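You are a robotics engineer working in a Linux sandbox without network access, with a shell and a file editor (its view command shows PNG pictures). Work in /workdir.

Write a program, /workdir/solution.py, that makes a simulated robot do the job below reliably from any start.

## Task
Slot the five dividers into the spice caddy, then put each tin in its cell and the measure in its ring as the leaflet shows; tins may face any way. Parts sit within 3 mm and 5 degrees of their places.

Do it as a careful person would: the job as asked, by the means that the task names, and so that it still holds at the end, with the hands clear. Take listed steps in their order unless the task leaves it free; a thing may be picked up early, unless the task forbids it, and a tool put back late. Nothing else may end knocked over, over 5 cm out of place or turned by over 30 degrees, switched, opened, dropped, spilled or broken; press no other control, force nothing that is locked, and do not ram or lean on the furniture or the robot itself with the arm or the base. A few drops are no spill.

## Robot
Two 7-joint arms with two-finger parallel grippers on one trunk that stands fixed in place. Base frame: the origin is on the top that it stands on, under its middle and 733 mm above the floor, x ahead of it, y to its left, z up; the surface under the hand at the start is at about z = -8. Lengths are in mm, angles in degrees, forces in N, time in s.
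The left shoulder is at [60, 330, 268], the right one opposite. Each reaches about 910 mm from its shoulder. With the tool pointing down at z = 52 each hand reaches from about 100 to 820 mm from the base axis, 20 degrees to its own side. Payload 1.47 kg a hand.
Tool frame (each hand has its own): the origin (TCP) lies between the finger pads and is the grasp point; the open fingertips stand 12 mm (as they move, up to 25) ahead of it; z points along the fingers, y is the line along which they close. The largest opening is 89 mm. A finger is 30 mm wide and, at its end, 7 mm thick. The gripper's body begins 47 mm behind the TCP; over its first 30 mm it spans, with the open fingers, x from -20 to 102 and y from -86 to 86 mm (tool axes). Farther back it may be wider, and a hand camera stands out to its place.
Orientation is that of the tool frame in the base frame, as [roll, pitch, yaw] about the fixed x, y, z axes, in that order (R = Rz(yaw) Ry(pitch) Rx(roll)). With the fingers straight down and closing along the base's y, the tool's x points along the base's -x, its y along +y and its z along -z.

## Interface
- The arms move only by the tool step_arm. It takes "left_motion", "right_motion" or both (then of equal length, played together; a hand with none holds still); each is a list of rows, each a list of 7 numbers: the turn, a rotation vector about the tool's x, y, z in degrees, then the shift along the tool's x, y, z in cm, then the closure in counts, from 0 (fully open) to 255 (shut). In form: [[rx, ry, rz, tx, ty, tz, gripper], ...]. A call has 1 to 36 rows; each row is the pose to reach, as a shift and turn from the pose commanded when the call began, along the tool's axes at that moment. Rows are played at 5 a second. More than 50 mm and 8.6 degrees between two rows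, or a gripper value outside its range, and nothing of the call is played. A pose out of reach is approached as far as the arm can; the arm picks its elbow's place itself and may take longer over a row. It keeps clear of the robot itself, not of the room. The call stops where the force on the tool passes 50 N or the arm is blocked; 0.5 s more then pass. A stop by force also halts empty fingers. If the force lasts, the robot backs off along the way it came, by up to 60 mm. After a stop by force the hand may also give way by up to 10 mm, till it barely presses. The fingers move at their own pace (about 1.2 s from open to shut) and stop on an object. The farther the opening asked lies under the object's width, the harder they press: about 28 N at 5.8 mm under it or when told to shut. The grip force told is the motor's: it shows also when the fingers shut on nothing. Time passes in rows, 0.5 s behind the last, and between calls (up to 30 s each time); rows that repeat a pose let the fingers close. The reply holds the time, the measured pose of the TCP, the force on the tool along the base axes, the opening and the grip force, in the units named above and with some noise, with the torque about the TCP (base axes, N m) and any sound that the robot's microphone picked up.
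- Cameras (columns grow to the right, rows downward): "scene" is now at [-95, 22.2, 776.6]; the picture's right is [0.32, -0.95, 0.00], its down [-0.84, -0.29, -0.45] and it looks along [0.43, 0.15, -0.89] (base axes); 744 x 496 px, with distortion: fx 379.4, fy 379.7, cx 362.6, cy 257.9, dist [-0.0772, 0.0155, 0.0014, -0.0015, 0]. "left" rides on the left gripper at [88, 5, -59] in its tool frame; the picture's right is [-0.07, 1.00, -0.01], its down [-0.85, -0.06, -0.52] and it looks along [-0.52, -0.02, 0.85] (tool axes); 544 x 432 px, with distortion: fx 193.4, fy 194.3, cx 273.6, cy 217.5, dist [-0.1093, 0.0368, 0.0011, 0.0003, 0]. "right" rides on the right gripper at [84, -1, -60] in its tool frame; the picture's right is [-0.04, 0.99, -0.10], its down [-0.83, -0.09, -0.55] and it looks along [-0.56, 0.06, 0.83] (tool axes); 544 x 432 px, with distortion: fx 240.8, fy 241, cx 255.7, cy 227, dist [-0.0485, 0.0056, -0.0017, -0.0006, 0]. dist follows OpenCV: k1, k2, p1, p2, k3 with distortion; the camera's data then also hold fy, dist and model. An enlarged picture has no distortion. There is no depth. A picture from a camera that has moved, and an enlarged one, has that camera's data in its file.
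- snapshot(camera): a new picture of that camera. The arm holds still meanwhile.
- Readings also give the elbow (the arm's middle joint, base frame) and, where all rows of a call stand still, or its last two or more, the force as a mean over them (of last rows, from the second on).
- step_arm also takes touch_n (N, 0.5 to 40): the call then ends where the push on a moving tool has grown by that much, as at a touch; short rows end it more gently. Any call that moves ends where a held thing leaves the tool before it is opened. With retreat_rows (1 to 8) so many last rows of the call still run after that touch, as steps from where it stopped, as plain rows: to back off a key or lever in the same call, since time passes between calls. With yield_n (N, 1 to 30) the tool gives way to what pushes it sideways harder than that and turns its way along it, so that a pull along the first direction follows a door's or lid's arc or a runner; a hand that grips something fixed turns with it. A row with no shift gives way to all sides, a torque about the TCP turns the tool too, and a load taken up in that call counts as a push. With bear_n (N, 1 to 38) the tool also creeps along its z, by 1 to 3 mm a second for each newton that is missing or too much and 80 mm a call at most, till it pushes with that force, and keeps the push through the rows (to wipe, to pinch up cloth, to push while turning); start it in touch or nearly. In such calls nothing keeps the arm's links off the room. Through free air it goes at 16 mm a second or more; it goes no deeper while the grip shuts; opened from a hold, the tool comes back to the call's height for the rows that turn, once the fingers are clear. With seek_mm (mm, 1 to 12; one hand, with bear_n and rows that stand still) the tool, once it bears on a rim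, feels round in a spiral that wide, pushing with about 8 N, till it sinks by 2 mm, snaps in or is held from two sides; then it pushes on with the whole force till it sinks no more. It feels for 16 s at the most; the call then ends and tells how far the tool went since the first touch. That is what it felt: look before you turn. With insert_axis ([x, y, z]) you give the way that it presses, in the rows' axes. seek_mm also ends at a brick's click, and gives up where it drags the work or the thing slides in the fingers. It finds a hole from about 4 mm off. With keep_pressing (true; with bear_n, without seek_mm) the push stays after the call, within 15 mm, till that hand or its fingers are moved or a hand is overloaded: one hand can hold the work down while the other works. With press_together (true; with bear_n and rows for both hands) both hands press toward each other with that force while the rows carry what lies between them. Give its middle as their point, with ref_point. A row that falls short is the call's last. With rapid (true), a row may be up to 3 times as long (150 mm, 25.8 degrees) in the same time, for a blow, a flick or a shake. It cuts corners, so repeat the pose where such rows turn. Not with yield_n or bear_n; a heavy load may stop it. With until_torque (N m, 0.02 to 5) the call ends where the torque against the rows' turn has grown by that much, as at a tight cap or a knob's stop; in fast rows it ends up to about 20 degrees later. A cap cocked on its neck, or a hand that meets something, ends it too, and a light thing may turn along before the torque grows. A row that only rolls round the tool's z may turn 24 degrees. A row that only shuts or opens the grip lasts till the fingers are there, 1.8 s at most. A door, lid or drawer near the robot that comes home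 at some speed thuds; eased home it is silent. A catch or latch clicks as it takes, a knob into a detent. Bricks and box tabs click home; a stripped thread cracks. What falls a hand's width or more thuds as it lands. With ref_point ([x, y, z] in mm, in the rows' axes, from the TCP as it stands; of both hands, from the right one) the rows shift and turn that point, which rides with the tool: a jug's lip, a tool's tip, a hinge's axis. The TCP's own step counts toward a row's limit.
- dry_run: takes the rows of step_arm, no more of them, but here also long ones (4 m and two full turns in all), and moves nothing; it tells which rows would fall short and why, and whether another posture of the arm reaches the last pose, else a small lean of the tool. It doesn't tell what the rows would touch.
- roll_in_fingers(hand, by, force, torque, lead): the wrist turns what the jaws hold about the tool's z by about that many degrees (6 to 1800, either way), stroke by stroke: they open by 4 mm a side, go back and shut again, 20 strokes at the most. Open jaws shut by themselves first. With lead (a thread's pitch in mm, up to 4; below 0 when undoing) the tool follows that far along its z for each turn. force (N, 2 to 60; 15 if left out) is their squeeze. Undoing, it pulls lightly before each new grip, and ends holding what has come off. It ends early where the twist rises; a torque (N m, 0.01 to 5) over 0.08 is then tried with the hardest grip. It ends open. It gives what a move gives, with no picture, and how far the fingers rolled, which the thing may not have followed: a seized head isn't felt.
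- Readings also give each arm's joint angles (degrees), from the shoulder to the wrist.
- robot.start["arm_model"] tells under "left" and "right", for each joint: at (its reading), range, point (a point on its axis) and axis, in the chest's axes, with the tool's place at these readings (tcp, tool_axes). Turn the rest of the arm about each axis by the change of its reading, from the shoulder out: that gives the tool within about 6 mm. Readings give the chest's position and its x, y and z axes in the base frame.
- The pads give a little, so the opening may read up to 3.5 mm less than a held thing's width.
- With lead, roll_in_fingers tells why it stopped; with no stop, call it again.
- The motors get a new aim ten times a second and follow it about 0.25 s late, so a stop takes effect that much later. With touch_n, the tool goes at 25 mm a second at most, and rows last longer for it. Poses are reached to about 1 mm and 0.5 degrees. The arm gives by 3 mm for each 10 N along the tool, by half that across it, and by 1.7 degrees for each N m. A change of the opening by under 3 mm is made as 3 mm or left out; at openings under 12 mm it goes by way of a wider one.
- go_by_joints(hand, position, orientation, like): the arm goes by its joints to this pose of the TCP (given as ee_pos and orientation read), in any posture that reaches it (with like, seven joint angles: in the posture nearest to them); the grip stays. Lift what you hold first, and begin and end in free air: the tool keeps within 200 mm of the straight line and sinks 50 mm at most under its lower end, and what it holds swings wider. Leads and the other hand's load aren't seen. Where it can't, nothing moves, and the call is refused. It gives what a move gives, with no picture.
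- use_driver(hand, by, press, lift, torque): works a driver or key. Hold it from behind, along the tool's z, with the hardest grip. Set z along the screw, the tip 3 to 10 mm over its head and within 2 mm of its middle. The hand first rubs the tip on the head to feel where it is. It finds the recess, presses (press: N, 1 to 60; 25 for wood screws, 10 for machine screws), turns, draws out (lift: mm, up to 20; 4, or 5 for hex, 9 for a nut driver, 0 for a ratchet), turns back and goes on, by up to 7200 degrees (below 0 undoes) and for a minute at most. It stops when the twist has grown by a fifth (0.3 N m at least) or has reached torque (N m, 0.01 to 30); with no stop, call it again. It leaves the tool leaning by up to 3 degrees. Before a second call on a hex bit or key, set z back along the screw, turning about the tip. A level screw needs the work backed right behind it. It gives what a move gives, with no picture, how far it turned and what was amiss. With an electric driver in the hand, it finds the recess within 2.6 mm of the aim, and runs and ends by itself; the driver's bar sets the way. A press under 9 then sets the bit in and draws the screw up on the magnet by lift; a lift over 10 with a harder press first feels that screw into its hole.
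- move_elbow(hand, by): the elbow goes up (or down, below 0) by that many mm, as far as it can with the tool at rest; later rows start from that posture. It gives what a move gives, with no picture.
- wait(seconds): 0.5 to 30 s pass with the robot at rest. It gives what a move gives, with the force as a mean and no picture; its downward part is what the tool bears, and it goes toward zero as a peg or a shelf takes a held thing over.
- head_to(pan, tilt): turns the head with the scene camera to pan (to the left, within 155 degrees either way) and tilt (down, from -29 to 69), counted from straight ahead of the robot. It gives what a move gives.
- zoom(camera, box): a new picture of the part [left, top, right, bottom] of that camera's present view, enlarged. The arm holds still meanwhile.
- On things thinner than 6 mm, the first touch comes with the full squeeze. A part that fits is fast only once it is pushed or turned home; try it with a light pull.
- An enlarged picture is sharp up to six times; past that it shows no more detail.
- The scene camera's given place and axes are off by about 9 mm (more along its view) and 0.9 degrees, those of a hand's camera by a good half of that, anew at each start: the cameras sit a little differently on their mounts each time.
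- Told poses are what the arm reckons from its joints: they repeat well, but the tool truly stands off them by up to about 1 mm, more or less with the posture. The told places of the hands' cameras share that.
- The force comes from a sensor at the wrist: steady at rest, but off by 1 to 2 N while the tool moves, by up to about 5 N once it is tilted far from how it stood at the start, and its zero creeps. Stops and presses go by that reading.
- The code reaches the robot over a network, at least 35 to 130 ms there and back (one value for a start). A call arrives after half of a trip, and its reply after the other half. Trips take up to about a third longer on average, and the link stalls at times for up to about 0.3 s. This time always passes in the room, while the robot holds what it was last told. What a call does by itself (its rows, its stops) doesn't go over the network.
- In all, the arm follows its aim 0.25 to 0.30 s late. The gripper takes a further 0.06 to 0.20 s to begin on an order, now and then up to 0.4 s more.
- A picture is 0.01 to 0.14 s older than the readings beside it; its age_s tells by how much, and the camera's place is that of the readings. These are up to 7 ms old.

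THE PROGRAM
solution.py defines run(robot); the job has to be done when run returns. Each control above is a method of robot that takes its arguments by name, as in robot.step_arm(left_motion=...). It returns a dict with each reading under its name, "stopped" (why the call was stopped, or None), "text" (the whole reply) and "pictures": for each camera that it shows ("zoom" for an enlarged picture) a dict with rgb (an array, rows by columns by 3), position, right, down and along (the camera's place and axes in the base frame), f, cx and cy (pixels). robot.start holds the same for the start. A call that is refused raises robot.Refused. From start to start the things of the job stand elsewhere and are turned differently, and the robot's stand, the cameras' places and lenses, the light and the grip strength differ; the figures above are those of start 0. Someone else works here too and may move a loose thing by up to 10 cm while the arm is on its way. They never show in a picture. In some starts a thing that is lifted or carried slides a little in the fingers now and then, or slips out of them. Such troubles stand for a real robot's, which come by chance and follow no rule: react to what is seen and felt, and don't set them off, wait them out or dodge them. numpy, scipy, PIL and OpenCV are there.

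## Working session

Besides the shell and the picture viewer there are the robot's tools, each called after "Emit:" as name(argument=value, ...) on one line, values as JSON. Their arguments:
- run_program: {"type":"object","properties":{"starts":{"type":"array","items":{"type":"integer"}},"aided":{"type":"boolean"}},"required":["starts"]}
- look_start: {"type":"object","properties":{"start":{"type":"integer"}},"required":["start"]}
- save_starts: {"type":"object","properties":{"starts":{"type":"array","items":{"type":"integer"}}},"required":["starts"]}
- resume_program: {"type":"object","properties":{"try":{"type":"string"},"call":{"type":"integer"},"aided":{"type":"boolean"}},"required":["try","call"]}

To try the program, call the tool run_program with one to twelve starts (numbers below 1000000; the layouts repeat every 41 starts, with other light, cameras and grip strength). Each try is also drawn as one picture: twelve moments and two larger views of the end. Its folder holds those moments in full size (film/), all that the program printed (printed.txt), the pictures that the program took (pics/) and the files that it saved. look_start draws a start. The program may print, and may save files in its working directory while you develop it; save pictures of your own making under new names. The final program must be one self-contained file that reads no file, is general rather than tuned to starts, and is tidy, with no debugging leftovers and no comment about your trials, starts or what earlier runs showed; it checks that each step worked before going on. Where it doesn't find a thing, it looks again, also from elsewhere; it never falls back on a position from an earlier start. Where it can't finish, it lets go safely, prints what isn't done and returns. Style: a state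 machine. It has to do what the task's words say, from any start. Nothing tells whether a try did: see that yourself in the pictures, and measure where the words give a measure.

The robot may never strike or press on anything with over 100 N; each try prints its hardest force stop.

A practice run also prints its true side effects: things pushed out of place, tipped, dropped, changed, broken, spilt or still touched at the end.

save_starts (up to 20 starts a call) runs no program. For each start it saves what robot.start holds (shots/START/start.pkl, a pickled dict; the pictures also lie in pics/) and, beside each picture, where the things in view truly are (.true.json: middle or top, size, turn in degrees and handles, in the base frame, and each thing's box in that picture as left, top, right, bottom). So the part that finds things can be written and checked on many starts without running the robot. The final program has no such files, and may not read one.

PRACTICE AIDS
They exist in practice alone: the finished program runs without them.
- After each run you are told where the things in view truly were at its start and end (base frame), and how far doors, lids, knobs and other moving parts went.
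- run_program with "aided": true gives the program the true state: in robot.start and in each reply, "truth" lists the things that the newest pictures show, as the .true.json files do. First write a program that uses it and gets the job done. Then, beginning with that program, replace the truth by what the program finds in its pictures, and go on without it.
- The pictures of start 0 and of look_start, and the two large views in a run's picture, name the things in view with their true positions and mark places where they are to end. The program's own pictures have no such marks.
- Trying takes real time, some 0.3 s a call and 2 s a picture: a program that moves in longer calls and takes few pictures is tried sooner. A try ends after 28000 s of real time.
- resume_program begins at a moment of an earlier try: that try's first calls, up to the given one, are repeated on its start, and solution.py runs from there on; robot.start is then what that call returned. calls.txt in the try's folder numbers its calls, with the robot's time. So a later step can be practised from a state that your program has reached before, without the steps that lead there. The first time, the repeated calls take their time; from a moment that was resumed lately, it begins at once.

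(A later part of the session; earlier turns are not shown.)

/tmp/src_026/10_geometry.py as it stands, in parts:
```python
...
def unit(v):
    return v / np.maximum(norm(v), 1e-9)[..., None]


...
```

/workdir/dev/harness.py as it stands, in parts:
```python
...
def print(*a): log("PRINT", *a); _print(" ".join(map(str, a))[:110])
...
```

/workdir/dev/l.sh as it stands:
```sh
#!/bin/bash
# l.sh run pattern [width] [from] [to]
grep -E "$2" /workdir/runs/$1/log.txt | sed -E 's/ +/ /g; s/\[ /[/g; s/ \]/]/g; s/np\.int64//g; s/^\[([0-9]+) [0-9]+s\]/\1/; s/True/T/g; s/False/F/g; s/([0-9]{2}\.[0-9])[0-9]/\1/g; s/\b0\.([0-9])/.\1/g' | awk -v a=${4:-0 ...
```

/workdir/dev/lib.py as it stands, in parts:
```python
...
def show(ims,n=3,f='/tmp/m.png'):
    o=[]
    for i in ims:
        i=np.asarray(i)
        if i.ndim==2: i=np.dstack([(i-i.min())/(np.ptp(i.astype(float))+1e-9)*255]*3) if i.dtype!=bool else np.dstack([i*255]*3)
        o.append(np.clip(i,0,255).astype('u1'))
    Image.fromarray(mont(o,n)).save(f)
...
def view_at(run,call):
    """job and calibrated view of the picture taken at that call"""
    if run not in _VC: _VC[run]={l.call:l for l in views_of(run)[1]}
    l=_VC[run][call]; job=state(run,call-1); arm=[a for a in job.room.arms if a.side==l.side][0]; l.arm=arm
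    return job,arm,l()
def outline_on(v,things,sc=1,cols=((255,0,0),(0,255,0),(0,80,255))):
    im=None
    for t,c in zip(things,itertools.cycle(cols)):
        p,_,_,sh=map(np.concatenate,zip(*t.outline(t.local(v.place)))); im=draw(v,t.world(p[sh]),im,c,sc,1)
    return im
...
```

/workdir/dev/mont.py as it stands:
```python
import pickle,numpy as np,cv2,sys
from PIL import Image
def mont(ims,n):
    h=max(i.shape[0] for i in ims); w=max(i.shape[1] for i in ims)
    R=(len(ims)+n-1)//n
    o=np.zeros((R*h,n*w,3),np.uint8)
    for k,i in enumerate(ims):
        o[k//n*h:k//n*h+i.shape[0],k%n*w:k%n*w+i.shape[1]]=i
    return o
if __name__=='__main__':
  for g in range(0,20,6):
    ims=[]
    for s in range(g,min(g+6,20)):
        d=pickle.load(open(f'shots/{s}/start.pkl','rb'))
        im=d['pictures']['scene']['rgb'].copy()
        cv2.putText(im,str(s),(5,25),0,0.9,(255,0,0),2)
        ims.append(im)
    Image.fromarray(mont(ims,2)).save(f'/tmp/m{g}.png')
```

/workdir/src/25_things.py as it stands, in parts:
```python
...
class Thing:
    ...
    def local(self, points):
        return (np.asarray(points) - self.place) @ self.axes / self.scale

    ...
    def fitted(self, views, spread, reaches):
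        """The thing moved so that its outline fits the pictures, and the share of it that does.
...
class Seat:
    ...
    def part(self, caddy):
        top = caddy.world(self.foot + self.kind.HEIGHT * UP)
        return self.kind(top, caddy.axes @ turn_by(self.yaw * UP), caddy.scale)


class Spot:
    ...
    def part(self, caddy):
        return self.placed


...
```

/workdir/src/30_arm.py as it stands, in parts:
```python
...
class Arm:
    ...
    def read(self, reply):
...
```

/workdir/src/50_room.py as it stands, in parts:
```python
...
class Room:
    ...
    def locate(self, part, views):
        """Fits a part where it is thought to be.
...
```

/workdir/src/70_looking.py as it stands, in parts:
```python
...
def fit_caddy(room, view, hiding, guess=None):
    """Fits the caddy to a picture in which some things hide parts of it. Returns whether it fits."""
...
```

View /tmp/m.png

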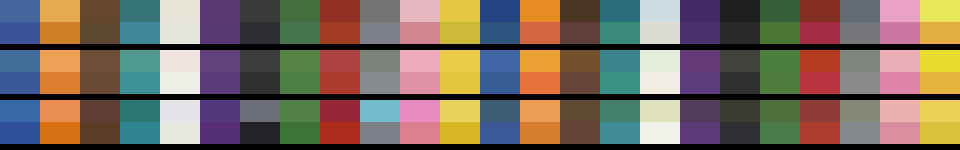

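```bash
cd /workdir && cat src/20_view.py src/25_things.py
```

```text
# ---------------------------------------------------------------- pictures

class View:
    """A picture, with the camera that took it and the part of it that the hand leaves free."""

    def __init__(self, picture, mount=None, tint=1.0):
        self.rgb, self.tint = np.asarray(picture["rgb"], np.float32), tint
        self.told_place = np.array(picture["position"], float)
        told = np.array([picture["right"], picture["down"], picture["along"]], float).T
        self.told_axes = Rotation.from_matrix(told).as_matrix()
        self.focal = np.array([picture["f"], picture.get("fy", picture["f"])], float)
        self.centre = np.array([picture["cx"], picture["cy"]], float)
        self.distortion = np.array(picture.get("dist", np.zeros(5)), float)
        self.free = np.zeros(self.rgb.shape[:2], np.uint8)
        self.free[4:-4, 4:-4] = 1
        self.remount(np.zeros(6) if mount is None else mount)

    def remount(self, mount):
        """Corrects the told camera by a shift and a turn in its own axes."""
        self.mount = mount
        self.place = self.told_place + self.told_axes @ mount[:3]
        self.axes = self.told_axes @ turn_by(mount[3:])

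    def project(self, points):
        local = (np.asarray(points) - self.place) @ self.axes
        depth = np.maximum(local[..., 2], 1e-3)
        x, y = local[..., 0] / depth, local[..., 1] / depth
        shrink = np.minimum(1.0, 3.0 / np.maximum(np.hypot(x, y), 1e-9))
        x, y = x * shrink, y * shrink
        k1, k2, p1, p2, k3 = self.distortion
        r = x * x + y * y
        radial = 1 + r * (k1 + r * (k2 + r * k3))
        bent = [x * radial + 2 * p1 * x * y + p2 * (r + 2 * x * x),
                y * radial + 2 * p2 * x * y + p1 * (r + 2 * y * y)]
        return np.stack(bent, -1) * self.focal + self.centre

    def hide(self, corners):
        hull = cv2.convexHull(np.round(self.project(corners)).astype(np.int32))
        cv2.fillConvexPoly(self.free, hull, 0)

    def without(self, things):
        """A copy in which whatever these things cover is masked."""
        other = copy.copy(self)
        other.free = self.free.copy()
        for thing in things:
            other.hide((thing.surface()[:, None] + 2 * spokes(4)).reshape(-1, 3))
        return other

    def sample(self, points):
        """The colours at points in space, and which of them are in plain sight."""
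        pixels = self.project(points).astype(np.float32)
        shape = pixels.shape[:-1]
        pixels = pixels.reshape(shape[0], -1, 2)
        colours = cv2.remap(self.rgb, pixels, None, cv2.INTER_LINEAR, borderMode=cv2.BORDER_REPLICATE)
        seen = cv2.remap(self.free, pixels, None, cv2.INTER_NEAREST)
        return colours.reshape(*shape, 3), seen.reshape(shape) > 0

    def grain(self, point):
        """What a pixel spans at that point."""
        return max((point - self.place) @ self.axes[:, 2], 1.0) / self.focal[0]


def lightness(rgb):
    return np.log(rgb.mean(-1) + 12)


def warm_lightness(rgb):
    """Lightness that favours wood over grey."""
    return np.log(np.maximum(rgb @ np.float32([0.7, 0.6, -0.3]), 0) + 20)


def log_colour(rgb):
    return np.log(rgb + 25)


class Edges:
    """The steps that a picture shows next to the points of an outline.

    With a tone function, a step is a fall of that tone along the outward normal;
    without, it is any change of colour.
    """

    def __init__(self, view, points, normals, tangents, shown, reach, tone=None, least=0.08):
        self.view = view
        pixels = view.project(points)
        run = unit(view.project(points + 0.5 * tangents) - pixels)
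        outward = (view.project(points + 0.5 * normals) - pixels) * 2
        side = np.stack([-run[:, 1], run[:, 0]], -1)
        stretch = np.sum(side * outward, -1)
        self.side = side * np.where(stretch < 0, -1, 1)[:, None]
        self.grain = np.maximum((points - view.place) @ view.axes[:, 2], 1.0) / view.focal[0]
        window = np.clip(reach * np.maximum(np.abs(stretch), 0.5 / self.grain), 2.0, 60.0)
        offsets = np.arange(-np.ceil(window.max()) - 3, np.ceil(window.max()) + 3.1, 0.5)
        grid = (pixels[:, None, None] + offsets[:, None, None] * self.side[:, None, None]
                + np.arange(-2, 3)[:, None] * run[:, None, None]).astype(np.float32)
        grid = grid.reshape(len(points), -1, 2)
        colours = cv2.remap(view.rgb, grid, None, cv2.INTER_LINEAR).reshape(len(points), -1, 5, 3).mean(2)
        free = cv2.remap(view.free, grid, None, cv2.INTER_NEAREST).reshape(len(points), -1, 5).min(2)
        if tone:
            step = -ndimage.gaussian_filter1d(tone(colours), 1.6, axis=1, order=1) * 6
        else:
            step = norm(ndimage.gaussian_filter1d(log_colour(colours), 1.6, axis=1, order=1)) * 4
        step *= ndimage.minimum_filter1d(free, 9, axis=1)
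        weight = np.clip(1 - 0.5 * (offsets / window[:, None]) ** 2, 0, 1) * (np.abs(offsets) <= window[:, None])
        rows = np.arange(len(points))[:, None]
        merit = step * weight * (step > least) * (step >= ndimage.maximum_filter1d(step, 3, axis=1))
        best = np.clip(np.argmax(merit, 1), 4, len(offsets) - 5)[:, None]
        near = best + np.arange(-4, 5)
        mass = norm(ndimage.gaussian_filter1d(colours, 1.0, axis=1, order=1))[rows, near] ** 2 + 1e-9
        self.pixels = pixels + (np.sum(mass * offsets[near], 1) / mass.sum(1))[:, None] * self.side
        self.in_sight = shown & (free[:, len(offsets) // 2 - 4:len(offsets) // 2 + 5].min(1) > 0)
        self.found = self.in_sight & (merit.max(1) > 0)

    def misses(self, points):
        """How far the outline's points lie from their steps, in mm."""
        return (np.sum((self.view.project(points) - self.pixels) * self.side, -1) * self.grain)[self.found]


# ---------------------------------------------------------------- things

def box_surface(low, high, step):
    ticks = [np.linspace(a, b, int(np.ceil((b - a) / step)) + 1) for a, b in zip(low, high)]
    grid = np.stack(np.meshgrid(*ticks), -1).reshape(-1, 3)
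    return grid[np.any((grid == low) | (grid == high), 1)]


def straight_edge(a, b, normal, shown, count):
    a, b = np.array(a, float), np.array(b, float)
    return (np.linspace(a, b, count), np.tile(normal, (count, 1)), np.tile(unit(b - a), (count, 1)),
            np.full(count, shown))


class Thing:
    """A rigid thing. Its shape is given in its own axes at nominal size."""
    tone, hidden_below = None, -np.inf

    def __init__(self, place, axes, scale):
        self.place, self.axes, self.scale = np.array(place, float), axes, scale

    @property
    def yaw(self):
        return bearing(self.axes[:, 0])

    def world(self, points):
        return self.place + np.asarray(points) @ self.axes.T * self.scale

    def local(self, points):
        return (np.asarray(points) - self.place) @ self.axes / self.scale

    def put(self, place, axes):
        other = copy.copy(self)
        other.place, other.axes = place, axes
        return other

    def nudged(self, change):
        """A copy that is shifted along, and turned about, its own axes, and grown by a percentage."""
        other = self.put(self.place + self.axes @ change[:3], self.axes @ turn_by(change[3:6]))
        other.scale = self.scale * (1 + change[6] / 100)
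        return other

    def edges_in(self, view, reach):
        points, normals, tangents, shown = map(np.concatenate, zip(*self.outline(self.local(view.place))))
        places = self.world(points)
        return points, Edges(view, places, normals @ self.axes.T, tangents @ self.axes.T,
                             shown & (places[:, 2] > self.hidden_below), reach, self.tone)

    def fitted(self, views, spread, reaches):
        """The thing moved so that its outline fits the pictures, and the share of it that does.

        spread tells how far each figure of nudged() may stray. Six more entries let the
        camera's mount vary too; the views then keep the corrected mount.
        """
        spread = np.r_[spread, np.zeros(13 - len(spread))]
        free, mounts = spread > 0, [view.mount for view in views]

        def varied(values):
            change = np.zeros(13)
            change[free] = values
            if free[7:].any():
                for view, mount in zip(views, mounts):
                    view.remount(mount + change[7:])
            return self.nudged(change)

        def misses(values):
            thing = varied(values)
            return np.concatenate([edges.misses(thing.world(points)) for points, edges in matches])

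        def cost(values):
            miss = misses(values) / max(0.25, reach / 6)
            return np.r_[np.sign(miss) * np.sqrt(np.log1p(miss * miss)), values / spread[free]]

        best = np.zeros(free.sum())
        for reach in reaches:
            matches = [varied(best).edges_in(view, reach) for view in views]
            if sum(edges.found.sum() for _, edges in matches) < 8:
                return self, 0.0
            best = least_squares(cost, best, max_nfev=15).x
        grain = np.concatenate([edges.grain[edges.found] for _, edges in matches])
        good = np.sum(np.abs(misses(best)) < np.maximum(reaches[-1] / 2, 0.9 * grain))
        return varied(best), good / max(sum(edges.in_sight.sum() for _, edges in matches), 20)


class Caddy(Thing):
    """Its origin is the middle of its rim; the ring is at the +x end, on the -y side."""
    tone = staticmethod(warm_lightness)
    HALF_X, HALF_Y, HEIGHT, DEPTH = 130.0, 100.0, 38.0, 28.0
    RING, RING_RADIUS = np.array([149.0, -60.0, -15.5]), 20.0
    CELLS = np.array([(x, y, 0.0) for y in (60, 0, -60) for x in (-90, -30, 30, 90)])

    def outline(self, eye):
        x, y = self.HALF_X, self.HALF_Y
        for s in (1, -1):
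            yield straight_edge((s * x, 6 - y, 0), (s * x, y - 6, 0), (s, 0, 0), s * eye[0] < x, 32)
            yield straight_edge((6 - x, s * y, 0), (x - 6, s * y, 0), (0, s, 0), s * eye[1] < y, 40)

    def count_by_side(self, points):
        """How many of these points of its outline lie on its ends, and how many on its long sides."""
        ends = np.sum(np.abs(points[:, 0]) == self.HALF_X)
        return ends, len(points) - ends

    def sides_in_sight(self, view):
        points, normals, _, shown = map(np.concatenate, zip(*self.outline(self.local(view.place))))
        free = view.sample(self.world([points + 2 * normals, points - 2 * normals]))[1].all(0)
        return self.count_by_side(points[shown & free])

    def sides_borne_out(self, view):
        points, edges = self.edges_in(view, 1.5)
        return self.count_by_side(points[edges.found][np.abs(edges.misses(self.world(points))) < 1])

    def corners(self, margin=0.0):
        return self.world(box_corners(np.array([(-130, -100, -self.HEIGHT), (130, 100, 0)]), margin))

    def covers(self, point, margin=0.0):
        return bool(np.all(np.abs(self.local(point)[:2]) < np.array([self.HALF_X, self.HALF_Y]) + margin))

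    def surface(self):
        x, y = self.HALF_X, self.HALF_Y
        rims = [box_surface((k - x, k - y, -20), (x - k, y - k, 20), 5) for k in (0, 10)]
        return self.world(np.concatenate([rim[rim[:, 2] == 0] for rim in rims]
                                         + [self.RING + self.RING_RADIUS * spokes(24)]))


class Leaflet(Thing):
    """A sheet that leans back on a stand. The origin is the middle of its foot; x is its right."""
    tone = staticmethod(lightness)
    HALF, LENGTH = 210.0, 297.0
    SLOPE, FACING = np.array([0, 0.5, 0.866]), np.array([0, -0.866, 0.5])

    def sheet(self, middle, half, step):
        """A patch on the sheet, upright as it is read."""
        return Patch(self.world([middle[0], 0, 0] + middle[1] * self.SLOPE), half, step,
                     self.axes[:, 0] * self.scale, -self.axes @ self.SLOPE * self.scale)

    def faces(self, view):
        return unit(self.local(view.place) - 100 * self.SLOPE) @ self.FACING > 0.25

    def outline(self, eye):
        shown = eye @ self.FACING > 0
        yield straight_edge((5 - self.HALF, 0, 0), (self.HALF - 5, 0, 0), -self.SLOPE, shown, 30)
        for s in (1, -1):
            foot = np.array([s * self.HALF, 0, 0])
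            yield straight_edge(foot + 5 * self.SLOPE, foot + 290 * self.SLOPE, (s, 0, 0), shown, 30)

    def surface(self):
        return self.sheet((0, self.LENGTH / 2), (self.HALF, self.LENGTH / 2), 10).points.reshape(-1, 3)


class Part(Thing):
    """A thing that goes into the caddy. Its origin is the middle of its top.

    SPINS are the turns about its z that leave it as it was. To come and go, the fingers
    open by SLACK on each side of it.
    """
    name, HEIGHT, WIDTH, SPINS, SLACK, MOST_ROLL = "", 0.0, 0.0, (), 4.0, 22.0
    colour = None

    @property
    def middle(self):
        return self.world(-UP * self.HEIGHT / 2)

    @property
    def foot(self):
        return at_height(self.middle, self.surface()[:, 2].min())

    @property
    def lean(self):
        return np.degrees(np.arccos(np.clip(self.axes[2, 2], -1, 1)))

    @property
    def lies(self):
        return self.lean > 45

    @property
    def span(self):
        """Of a hold, which is a part in a tool's frame: how far it keeps the fingers apart."""
        return np.ptp(self.surface()[:, 1])

    @property
    def opening(self):
        return self.span + 2 * self.SLACK

    def surroundings(self, margin=20.0):
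        return self.surface()[:, None] + margin * spokes(4)

    def gap_to(self, other):
        return cKDTree(self.surface()).query(other.surface())[0].min()

    def overlaps(self, other):
        return np.min(norm(self.core()[:, None] - other.core())) < 0.4 * (self.WIDTH + other.WIDTH)

    def held(self, tilt, depth, offset=0.0):
        """The part in the frame of a tool that grips it at that tilt, so deep and so far off its middle.

        The part's x points from its middle toward the grip.
        """
        axes = axes_of(make_pose(np.zeros(3), 180 * (offset < 0), tilt)).T
        pads = (tip_lead(self.WIDTH * self.scale) - 6) * UP
        return self.put(pads - axes @ [abs(offset), 0, 6 - depth + min(abs(tilt), 30) / 10], axes)

    def tool_poses(self, hold, spins):
        """Where a tool stands that has this hold on the part, for each of the spins."""
        axes = self.axes @ Rotation.from_rotvec(np.outer(spins, UP), degrees=True).as_matrix() @ hold.axes.T
        return pose_from(self.place - axes @ hold.place, axes)

    def spun_like(self, other):
        """The part with the spin that brings its x nearest to the other's."""
        turns = [self.axes @ turn_by(spin * UP) for spin in self.SPINS]
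        return self.put(self.place, max(turns, key=lambda axes: axes[:, 0] @ other.axes[:, 0]))


class Divider(Part):
    """Its length lies along x."""
    HEIGHT, WIDTH, SPINS, SLACK, MOST_ROLL = 28.0, 6.0, (0, 180), 3.2, 45.0
    HALF, BEVEL, GRIP_OFFSETS, NOTCHES, NOTCHED_EDGE = 0.0, 0.0, (), (), 1

    def core(self):
        return self.world(np.linspace(-self.HALF, self.HALF, 50)[:, None] * [1, 0, 0] - UP * self.HEIGHT / 2)

    def grip_offsets(self):
        return [0] + [side * offset for offset in self.GRIP_OFFSETS for side in (1, -1)]

    def holds(self):
        """The ways to hold it, with their costs."""
        for tilt, depth, offset in itertools.product((0, 12, -12, 24, -24, 36), (17, 7), self.grip_offsets()):
            yield abs(tilt) / 8 + (17 - depth) / 3 + abs(offset) / 20, self.held(tilt, depth, offset * self.scale)

    def edge_holds(self):
        """The ways to hold it by its edges, just as it lies, with their costs."""
        for tilt, turn, offset in itertools.product((0, 14, -14, 28), (0, 180), self.grip_offsets()):
            axes = axes_of(make_pose(np.zeros(3), self.yaw + turn, tilt))
            section = self.world([(offset, y * self.WIDTH, z * self.HEIGHT) for y in (0.5, -0.5) for z in (0, -1)])
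            tips = np.array([-15 * np.sign(tilt), 0, tip_lead(self.HEIGHT) - 1])
            tcp = at_height(section.mean(0), section[:, 2].min()) - axes @ tips
            yield abs(tilt) / 4 + abs(offset) / 30, self.put((self.place - tcp) @ axes, axes.T @ self.axes)

    def instead_of(self, other, yaws):
        """A list with the divider as it would stand where another part stood, if there is room for it."""
        fits = isinstance(other, Divider) and not other.lies and other.HALF >= self.HALF
        return [self.put(other.place, other.axes)] if fits else []

    def located(self, views):
        """Fits it where it is thought to be. A fit counts only as far as the pictures show its ends or notches.

        If it lies flat, the notches also tell which edge is its top.
        """
        if not self.lies:
            part, share = self.fitted(views, [8, 4, 1.5, 0, 0.5, 3], (6, 4, 3))
            return part, share * (part.borne_out(views, lambda x, z: np.abs(x) == self.HALF).sum() >= 3)
        part, _ = self.fitted(views, [10, 8, 4, 12, 3, 4], (8, 4, 2.5))
        turned = part.put(part.world(-self.HEIGHT * UP), part.axes @ turn_by([0, 180, 0]))
        fits = []
        for way in (self, part, turned):
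            way, share = way.fitted(views, [5, 3, 2, 12, 1, 2], (4, 3, 2))
            notches = way.borne_out(views, lambda x, z: (np.abs(x) < self.HALF) & (z % self.HEIGHT > 0))
            fits.append((way, (share + notches.sum() / max(len(notches), 10)) / 2))
        return max(fits, key=lambda fit: fit[1])

    def borne_out(self, views, chosen):
        """For each chosen point of its outline that is in sight, whether the pictures show an edge there."""
        matches = [self.edges_in(view, 2) for view in views]
        return np.concatenate([edges.found[edges.in_sight & chosen(*points.T[::2])] for points, edges in matches])

    def notch_edges(self, eye):
        y, middle, way = np.sign(eye[1]) * self.WIDTH / 2, -self.HEIGHT / 2, self.NOTCHED_EDGE
        for x, s in itertools.product(self.NOTCHES, (1, -1)):
            side = np.array([x + 3.5 * s, y, middle])
            yield straight_edge(side + 3 * way * UP, side + 10 * way * UP, (-s, 0, 0), True, 3)
            yield straight_edge((x, y, middle), (x + s, y, middle), (0, 0, way), True, 1)

    def outline(self, eye):
        x, y, z = self.HALF, self.WIDTH / 2, self.HEIGHT
        for s, t in itertools.product((1, -1), repeat=2):
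            level = z * (t - 1) / 2
            top, face, end = t * (eye[2] - level) > 0, s * eye[1] > y, t * eye[0] > x
            yield straight_edge((5 - x, s * y, level), (x - 5, s * y, level), (0, s, t), top != face, 30)
            yield straight_edge((t * x, s * y, -6), (t * x, s * y, 6 - z), (t, s, 0),
                                face != end and abs(eye[1]) > 0.3 * abs(eye[2]), 4)
            level = min(level, -self.BEVEL)
            yield straight_edge((s * x, -0.5, level), (s * x, 0.5, level), (s, 0, t), top != (s * eye[0] > x), 4)
        if self.lies:
            yield from self.notch_edges(eye)

    def surface(self):
        corner = np.array([self.HALF, self.WIDTH / 2, 0])
        return self.world(box_surface(-corner - self.HEIGHT * UP, corner, 6))


class LongDivider(Divider):
    name, HALF, BEVEL, GRIP_OFFSETS = "long divider", 124.5, 2.0, (30, 80, 112)
    NOTCHES, NOTCHED_EDGE = (-60, 0, 60), 1


class ShortDivider(Divider):
    name, HALF, GRIP_OFFSETS = "short divider", 94.5, (8, 30, 54, 62, 82)
    NOTCHES, NOTCHED_EDGE = (-30, 30), -1


def lying_toward(yaw):
    return turn_by(UP * yaw) @ turn_by([0, 90, 0])


class Cylinder(Part):
    SPINS, GRIP_DEPTH = np.arange(0, 360, 7.5), 17.0

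    def core(self):
        return self.middle[None]

    def holds(self):
        """The ways to hold it, with their costs: by its top, or from the side by its middle."""
        for tilt in (0, 12, -12, 24, -24, 36, -36, 46, -46, 56, 66):
            yield abs(tilt) / 8, self.held(tilt, self.GRIP_DEPTH, self.off_the_ground(tilt))
        for side, tilt in itertools.product((90, -90) if self.lies else (), (0, 15, -15, 30)):
            yield abs(tilt) / 8, self.held(side + tilt, self.HEIGHT / 2 + 6, self.off_the_ground(side + tilt))

    def off_the_ground(self, tilt):
        """The offset of a grip that keeps the fingers' corners clear of what it lies on."""
        overhang = np.abs(heading(tilt)) @ [15, 6, 0] - (self.WIDTH / 2 - 5)
        return -np.sign(tilt) * max(overhang, 0) if self.lies else 0.0

    def instead_of(self, other, yaws):
        """The cylinder as it would stand, or lie toward each of the yaws, where another one was."""
        if not isinstance(other, Cylinder):
            return []
        if not yaws:
            return [self.put(other.foot + self.HEIGHT * self.scale * UP, np.eye(3))]
        middle = other.foot + self.WIDTH * self.scale / 2 * UP
        return [self.put(middle + self.HEIGHT * self.scale / 2 * heading(yaw), lying_toward(yaw)) for yaw in yaws]

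    def located(self, views):
        """Fits it where it is thought to be.

        It keeps its height and stands upright unless it clearly doesn't. One picture alone can't tell a lean.
        """
        spread, reaches = [5, 5, 2, 8, 8], (6, 3, 1.6)
        if self.lies:
            return self.fitted(views, spread, reaches)
        best = self.put(self.place, np.eye(3)).fitted(views, [5, 5, 0.3], reaches)
        tries = [(best[0], spread[:3])] if best[1] < 0.9 else []
        if len(views) > 1:
            tips = 13 * spokes(6) if best[1] < 0.8 else []
            tries += [(self, spread)] + [(best[0].nudged(np.r_[0, 0, 0, tip, 0]), spread) for tip in tips]
        for guess, freedom in tries:
            part, share = guess.fitted(views, freedom, reaches)
            if not 0 < part.lean < 4 and share > best[1] + (0.06 if best[0].lean == 0 else 0):
                best = part, share
        return best

    def located_in_hand(self, view):
        """Fits it as it hangs under the camera; if it has slid in the fingers, from several guesses."""
        spread, reaches = [1.5, 1, 2, 0, 0.7], (3, 1.6)
        fits = [self.fitted([view], spread, reaches)]
        if fits[0][1] < 0.8:
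            for x, z, pitch in itertools.product((0, 5, -5), (0, -5, -10), (0, 8, -8)):
                part, share = self.nudged(np.array([x, 0, z, 0, pitch, 0, 0])).fitted([view], [3, 1, 3, 0, 4], reaches)
                fits.append((part, share - 0.1))
        return max(fits, key=lambda fit: fit[1])

    @staticmethod
    def circle(eye, radius, z, shown, sense=1):
        """shown(facing) picks the points by how squarely the wall below them faces the eye."""
        normals = spokes(36)
        points = radius * normals + z * UP
        facing = np.sum(unit(eye - points) * normals, 1)
        return points, sense * normals, np.cross(UP, normals), shown(facing)

    @staticmethod
    def flanks(eye, radius, top, bottom):
        off = norm(eye[:2])
        for s in (1, -1):
            normal = heading(bearing(eye) + s * np.degrees(np.arccos(min(radius / off, 1))))
            yield straight_edge(radius * normal + top * UP, radius * normal + bottom * UP, normal,
                                off > radius + 0.2 * abs(eye[2]), 6)

    def surface(self):
        rings = [self.WIDTH / 2 * spokes(32) - depth * UP for depth in np.linspace(0, self.HEIGHT, 9)]
        return self.world(np.concatenate(rings + [self.WIDTH / 4 * spokes(8)]))


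class Tin(Cylinder):
    name, HEIGHT, WIDTH, WALL_DEPTH, LABEL = "tin", 56.0, 44.5, 35.0, (24.3, 47.3)

    @staticmethod
    def wall_tone(colours):
        return colours.min(-1) / 200

    def outline(self, eye):
        yield self.circle(eye, self.WIDTH / 2, -1, lambda facing: facing * np.sign(eye[2]) < 0.02)
        yield self.circle(eye, self.WIDTH / 2, -13.6, lambda facing: facing > norm(eye) / 800)
        for depth in self.LABEL:
            yield self.circle(eye, self.WIDTH / 2 - 0.45, -depth, lambda facing: facing > 0.12)
        yield from self.flanks(eye, self.WIDTH / 2 - 0.45, -27, -44)

    def lid(self):
        grid = Patch(np.zeros(3), 18, 0.5).points
        return self.world(grid[norm(grid) < 18])

    def lid_colour(self, view):
        """The lid's colour in a picture, or None if it isn't in sight.

        Its lightness is judged by its lettering, which is white on dark lids and dark on light ones.
        """
        colours, seen = view.sample(self.lid())
        if seen.mean() < 0.8 or unit(self.local(view.place))[2] < 0.3:
            return None
        colours = colours[seen] / view.tint
        low, middle, high = np.percentile(colours.mean(1), [3, 50, 97])
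        white = np.percentile(colours.max(1), 97) * (1 + 0.25 * (high - middle) / (high - low + 1))
        return np.median(colours, 0) * 240 / white


class Measure(Cylinder):
    name, HEIGHT, WIDTH, WALL_DEPTH, BORE = "measure", 40.0, 28.0, 20.0, 22.0
    GRIP_DEPTH = 14.0

    @staticmethod
    def wall_tone(colours):
        return 1.5 * (colours[..., 1] - colours[..., 2]) / (colours[..., 1] + 10)

    def outline(self, eye):
        yield self.circle(eye, self.WIDTH / 2, 0, lambda facing: (facing > 0) | (eye[2] > 0))
        yield self.circle(eye, self.BORE / 2, 0, lambda facing: np.full(36, unit(eye)[2] > 0.4), -1)
        yield self.circle(eye, self.WIDTH / 2, 1.5 - self.HEIGHT, lambda facing: facing > 0.3)
        yield from self.flanks(eye, self.WIDTH / 2, -8, 5 - self.HEIGHT)


class Seat:
    """A place in the caddy that a step of the leaflet fills. foot is the spot on which the part stands."""

    def __init__(self, step, name, kind, foot, yaw=0.0, colour=None):
        self.step, self.name, self.kind, self.colour = step, name, kind, colour
        self.foot, self.yaw = at_height([*foot[:2], 0], -Caddy.DEPTH), yaw
        self.filled = False

    def part(self, caddy):
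        top = caddy.world(self.foot + self.kind.HEIGHT * UP)
        return self.kind(top, caddy.axes @ turn_by(self.yaw * UP), caddy.scale)


class Spot:
    """A level place where a part can stay for a while."""

    def __init__(self, placed):
        self.placed = placed

    def part(self, caddy):
        return self.placed


def list_seats(colours):
    return ([Seat(1, f"long divider {i + 1}", LongDivider, (0, y)) for i, y in enumerate((30, -30))]
            + [Seat(2, f"short divider {i + 1}", ShortDivider, (x, 0), 90) for i, x in enumerate((-60, 0, 60))]
            + [Seat(3 + i // 4, f"tin {i % 4 + 1} of row {i // 4 + 1}", Tin, cell, colour=colour)
               for i, (cell, colour) in enumerate(zip(Caddy.CELLS, colours))]
            + [Seat(6, "measure", Measure, Caddy.RING)])
```

```bash
cd /workdir && cat dev/v.py; python3 dev/v.py 3 1 033_start58:124,609 033_start52:523,739,747,763,709,856,881; dev/l.sh 033_start58 "PLAN|TROUBLE|lid |scanned" 130 520 660
```

```text
# python3 dev/v.py ncols scale run:call,call,... ...
exec(open('/workdir/dev/lib.py').read())
n=int(sys.argv[1]); sc=float(sys.argv[2]); ims=[]
for a in sys.argv[3:]:
    run,calls=a.split(':'); arms,L=views_of(run)
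    for c in calls.split(','):
        lo,hi=(list(map(int,c.split('-')))*2)[:2]
        for l in L:
            if lo<=l.call<=hi:
                v=l(); im=cv2.resize(v.rgb,None,fx=sc,fy=sc,interpolation=cv2.INTER_AREA if sc<1 else cv2.INTER_CUBIC); ims.append(label(im,f'{run[4:]} {l.call}'))
show(ims,n)
532 PLAN tin tin 4 of row 2 left 1.78 T [491.9 303.5 -116.3 -7.5 0. -0.] [540.5 44.0 -110.5 -40.4 0. -0.]
560 PLAN tin tin 1 of row 3 left 2.47 T [522.4 231.6 -115.3 -7.5 12. -0.] [608.1 -121.5 -109.8 -25.4 12. -0.]
586 PLAN tin tin 2 of row 3 left 1.77 T [583.8 236.0 -116.1 -7.5 0. -0.] [607.2 -66.2 -110.3 -40.4 0. -0.]
590 TROUBLE the tin is not where it was
606 scanned [584.5 234.5 -179.6] 3 [0, 0, 3, 1]
609 lid [565.6 298.6 -150.1] [54.6 53.5 57.5]
609 PLAN tin tin 2 of row 3 left 1.77 T [565.6 298.6 -116.6 0. 0. -0.] [607.5 -66.2 -109.7 -40.4 0. -0.]
636 PLAN tin tin 3 of row 3 left 1.77 T [665.5 240.1 -115.6 -7.5 0. -0.] [602.5 -8.87 -110.3 -40.4 0. -0.]
```

View /tmp/m.png

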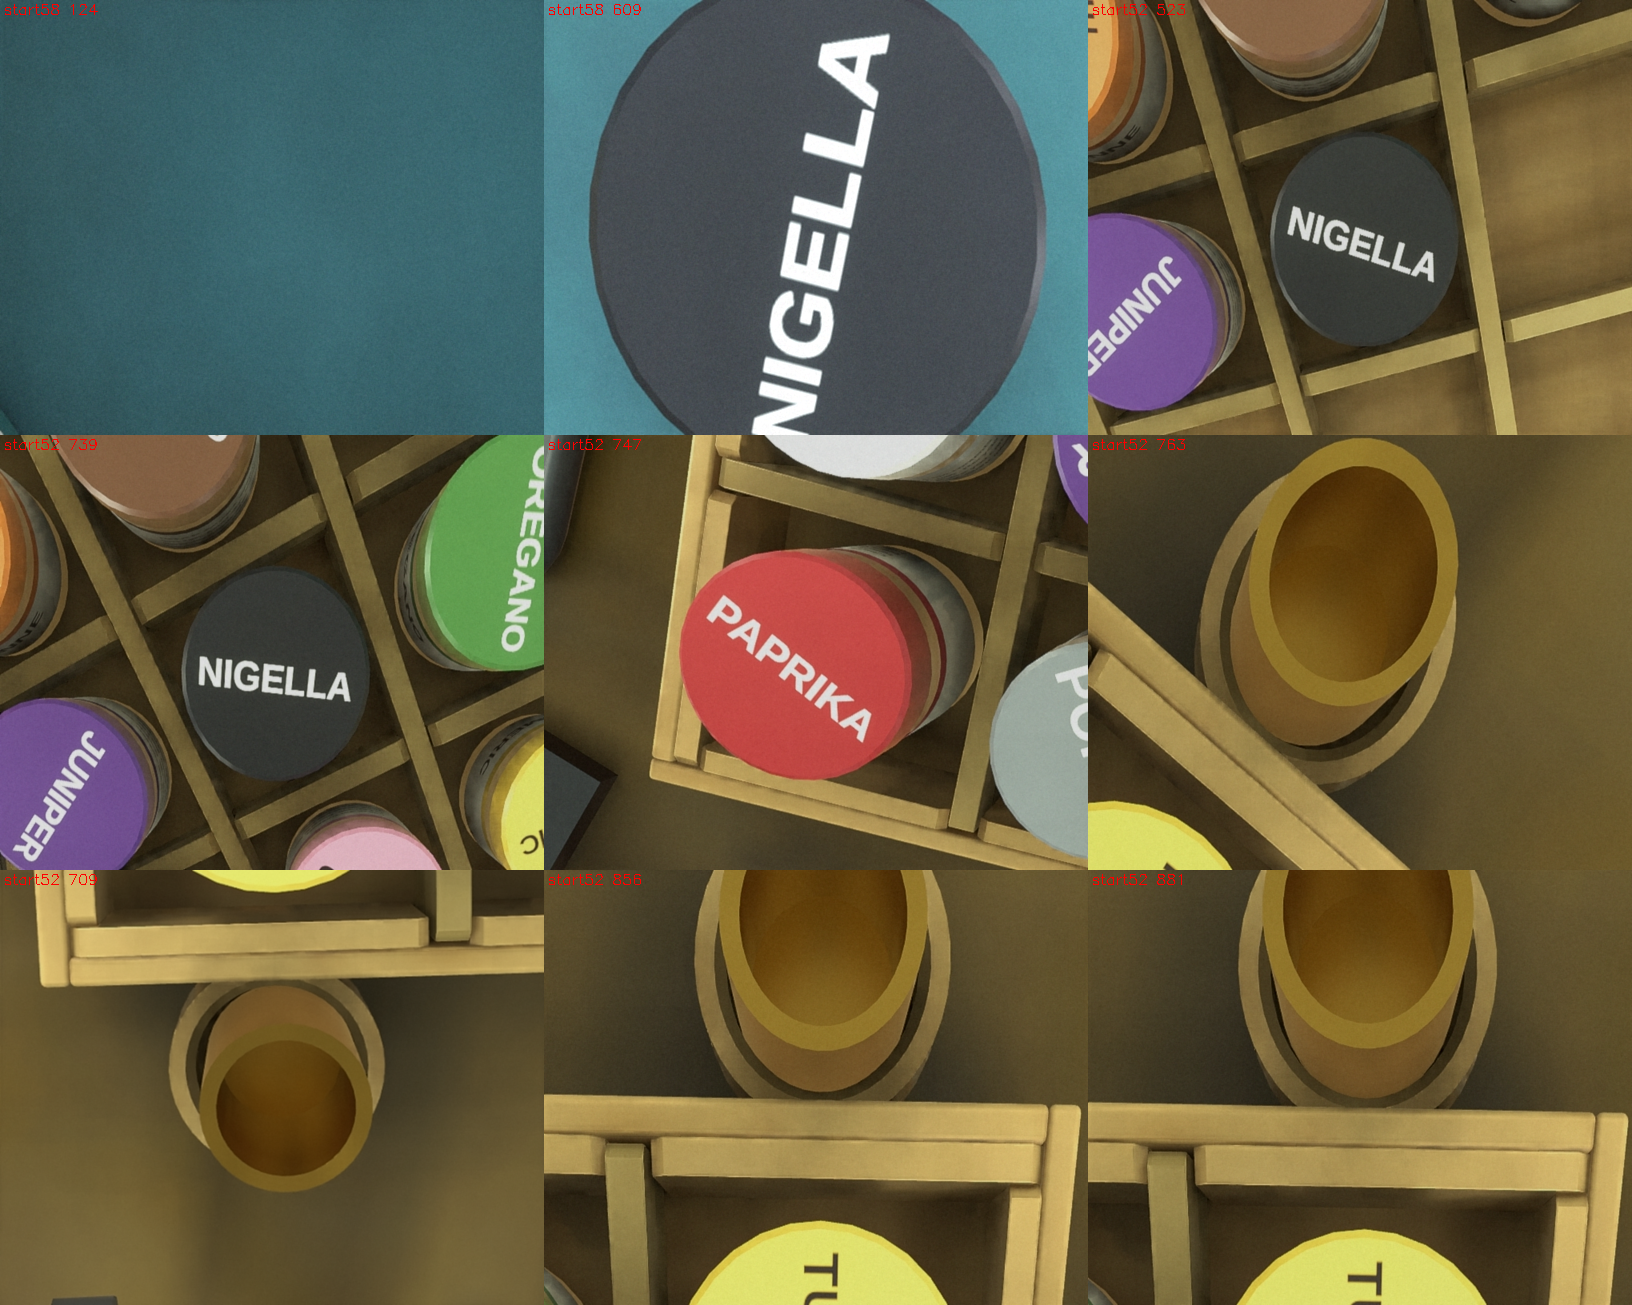

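```bash
cd /workdir && cat > /tmp/a.py <<'E'
exec(open('/workdir/dev/lib.py').read())
run='033_start52'; ims=[]
for c in (709,763,856):
    job,arm,v0=view_at(run,c-1); _,_,v=view_at(run,c)
    room=job.room; seat=room.seats[-1]
    print(arm.side,arm.mount,v.pose, room.caddy.scale)
    fit_caddy(room,v0,[seat.part(room.caddy)])
    placed=seat.part(room.caddy); seen,share=room.locate(placed,[v]); print(placed.local(seen.place),share, placed.local(v.place), unit(placed.place-v.place)@v.axes)
    ims+= [outline_on(v0,[room.caddy]), outline_on(v,[placed,seen])]
    s2,sh2=placed.fitted([v],[5,5,3,8,8],(6,3,1.6)); print(' free',placed.local(s2.place),s2.lean,sh2)
show(ims,2)
E
python3 /tmp/a.py
```

```text
right [-2.79  0.09  2.82 -0.32 -0.05  0.65] [297.9   2.9 143.  110.5  19.8  -0.1] 0.9315360812340515
   caddy [ 0.3   0.18 -0.41] -0.028425021804139305 1.0 (np.int64(28), np.int64(41))
[0.44 1.11 0.83] 0.9404761904761905 [-54.24  -3.2  200.01] [-0.01  0.1   1.  ]
 free [-1.03  0.98  6.15] 0.9818408203446043 0.9583333333333334
left [ 0.22  4.75 -9.58  0.09  0.42  0.5 ] [209.1 108.6 162.3 -35.5   5.1   0.1] 0.9315360812340515
   caddy [-0.31  0.06  0.1 ] -0.023191059223165666 1.0 (np.int64(17), np.int64(55))
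[-2.88  0.03  0.11] 0.4583333333333333 [-53.77   0.1  214.35] [ 0.14 -0.64  0.75]
 free [-3.4   0.03  2.99] 4.313839611804226 0.5
left [ 0.22  4.75 -9.58  0.09  0.42  0.5 ] [245.6 136.1 162.5 -69.7   4.8  -0.1] 0.9315360812340515
   caddy [ 0.31 -0.21 -0.07] 0.01550988991513691 1.0 (np.int64(30), np.int64(41))
[-5.35 -0.42 -0.  ] 0.6538461538461539 [-53.54   0.01 214.23] [ 0.   -0.68  0.73]
 free [-5.89 -0.53  3.01] 9.17114248702252 0.6346153846153846
```

View /tmp/m.png

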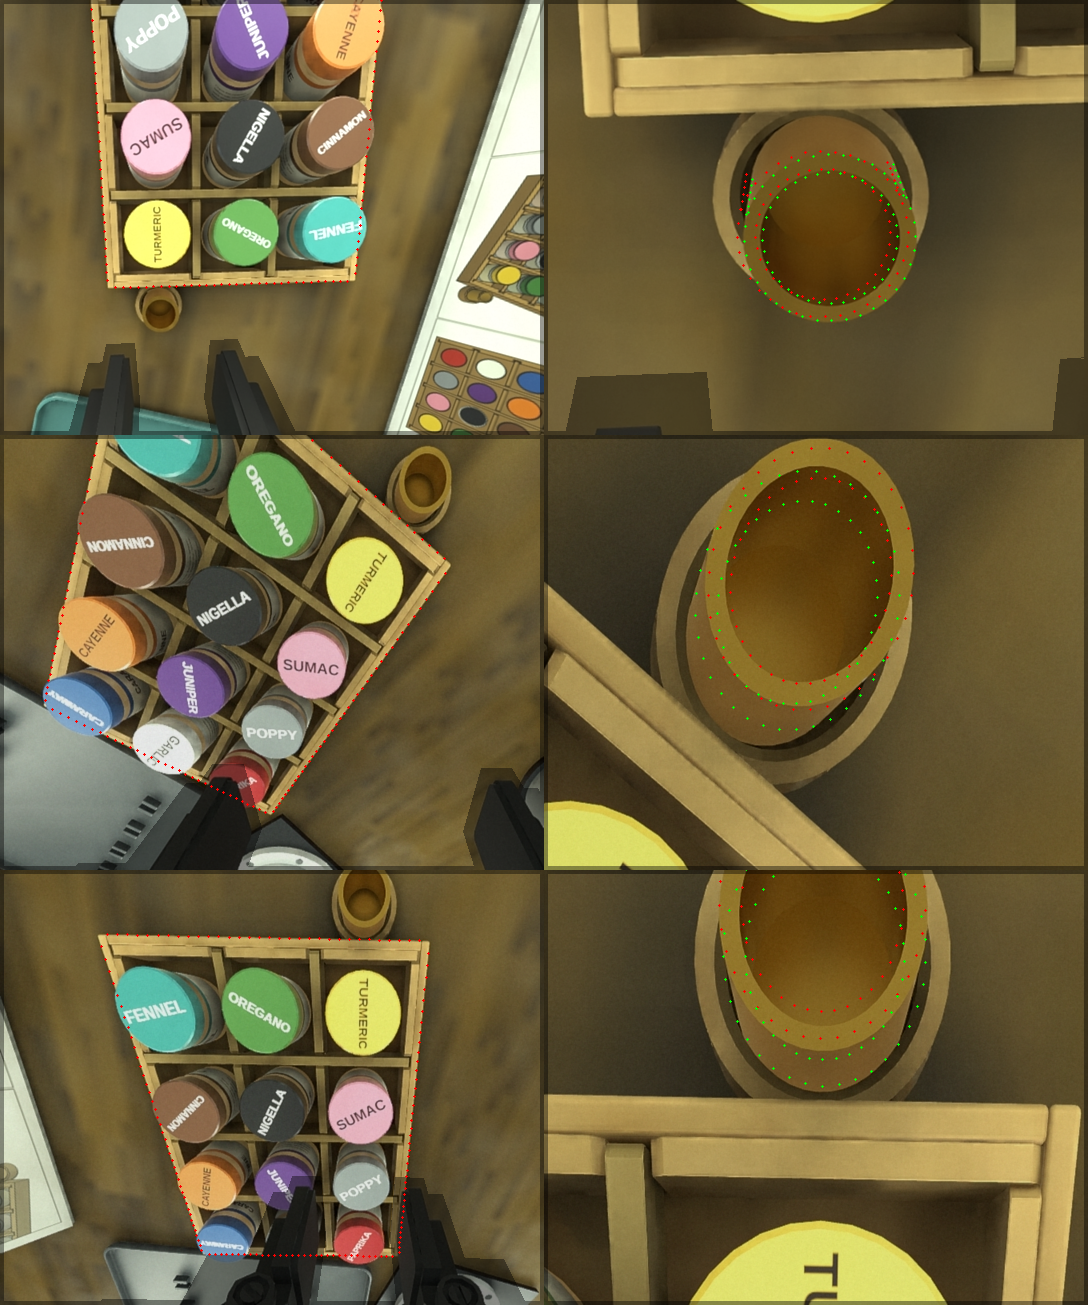

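```bash
cd /workdir && python3 dev/v.py 4 0.75 033_start52:880,905,930,957,986,1009-1013,1028-1032,1086,1111-1114; grep -h "CHECK measure" runs/02[4-9]*/log.txt runs/033*/log.txt | awk '{$1="";$2="";print}' | cut -c1-70 | head -60
```

```text
  CHECK measure [-2.09 0.26 0.1 ] 0.0 0.51 [0. 0. 0.]
  CHECK measure [-1.71 0.43 0.11] 0.0 0.51 [ 1.05 -0.13 0. ]
  CHECK measure [ 0.86 -0.12 0.89] 0.0 0.98 [ 1.9 -0.35 0. ]
  CHECK measure [-3.15 -0.05 2.88] 0.0 0.62 [0. 0. 0.]
  CHECK measure [-2.06 0.26 0.11] 0.0 0.57 [1.57 0.02 0. ]
  CHECK measure [-2.15 0.16 0.09] 0.0 0.56 [ 2.61 -0.1 0. ]
  CHECK measure [-2. -0.1 0.15] 0.0 0.53 [ 3.68 -0.18 0. ]
  CHECK measure [-1.23 -0.87 0.84] 0.0 0.95 [ 0.59 -0.43 0. ]
  CHECK measure [-1.2 -0.43 0.84] 0.0 0.96 [-0.02 -0.87 0. ]
  CHECK measure [ 0.53 -0.83 0.61] 0.0 0.96 [0.45 0.27 0. ]
  CHECK measure [ 0.54 -0.65 0.6 ] 0.0 0.9 [0.19 0.69 0. ]
  CHECK measure [-0.82 0.08 0.7 ] 0.0 0.97 [ 0.31 -0.39 0. ]
  CHECK measure [-0.37 0.53 0.69] 0.0 0.94 [0.27 0.02 0. ]
  CHECK measure [0.41 1.03 0.77] 0.0 0.94 [ 0.54 -0.2 0. ]
  CHECK measure [-2.68 0.03 0.11] 0.0 0.46 [0.52 0.33 0. ]
  CHECK measure [-3.03 0.4 0.03] 0.0 0.5 [0.52 0.33 0. ]
  CHECK measure [-4.99 -0.39 -0. ] 0.0 0.65 [0.52 0.33 0. ]
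  CHECK measure [-3.19 -0.31 -0.01] 0.0 0.54 [0.52 0.33 0. ]
  CHECK measure [-5.38 -1.46 -0.12] 0.0 0.6 [-1.07 0.18 0. ]
  CHECK measure [-3.74 -0.3 0.05] 0.0 0.58 [-1.07 0.18 0. ]
  CHECK measure [-3.64 -0.06 0.01] 0.0 0.58 [-2.94 0.03 0. ]
  CHECK measure [-2.36 -0.69 0.05] 0.0 0.58 [-4.77 0. 0. ]
  CHECK measure [-3.94 -0.05 0.05] 0.0 0.52 [-5.94 -0.35 0. ]
  CHECK measure [1.33 0.19 0.87] 0.0 0.96 [ 0.8 -0.23 0. ]
  CHECK measure [-1.9 0.76 0.09] 0.0 0.51 [ 0.13 -0.33 0. ]
  CHECK measure [ 0.58 -0.03 0.7 ] 0.0 0.99 [0. 0. 0.]
  CHECK measure [-0.16 -0.26 0.86] 0.0 0.98 [-0.29 0.02 0. ]
  CHECK measure [0.74 1.19 0.87] 0.0 0.95 [ 0.5 -0.08 0. ]
  CHECK measure [-2.87 1.1 0.07] 0.0 0.49 [ 0.13 -0.68 0. ]
  CHECK measure [-0.31 0.12 0.85] 0.0 0.98 [ 0.13 -0.68 0. ]
  CHECK measure [-0.37 0.42 0.84] 0.0 0.96 [-0.03 -0.62 0. ]
  CHECK measure [0.23 0. 0.94] 0.0 0.98 [-0.14 -0.32 0. ]
  CHECK measure [ 0.01 -0. 0.84] 0.0 0.96 [0.56 0.9 0. ]
  CHECK measure [-1.39 0.33 0.85] 0.0 0.98 [0.32 0. 0. ]
  CHECK measure [-1.38 0.76 0.7 ] 0.0 0.94 [-0.37 0.16 0. ]
```

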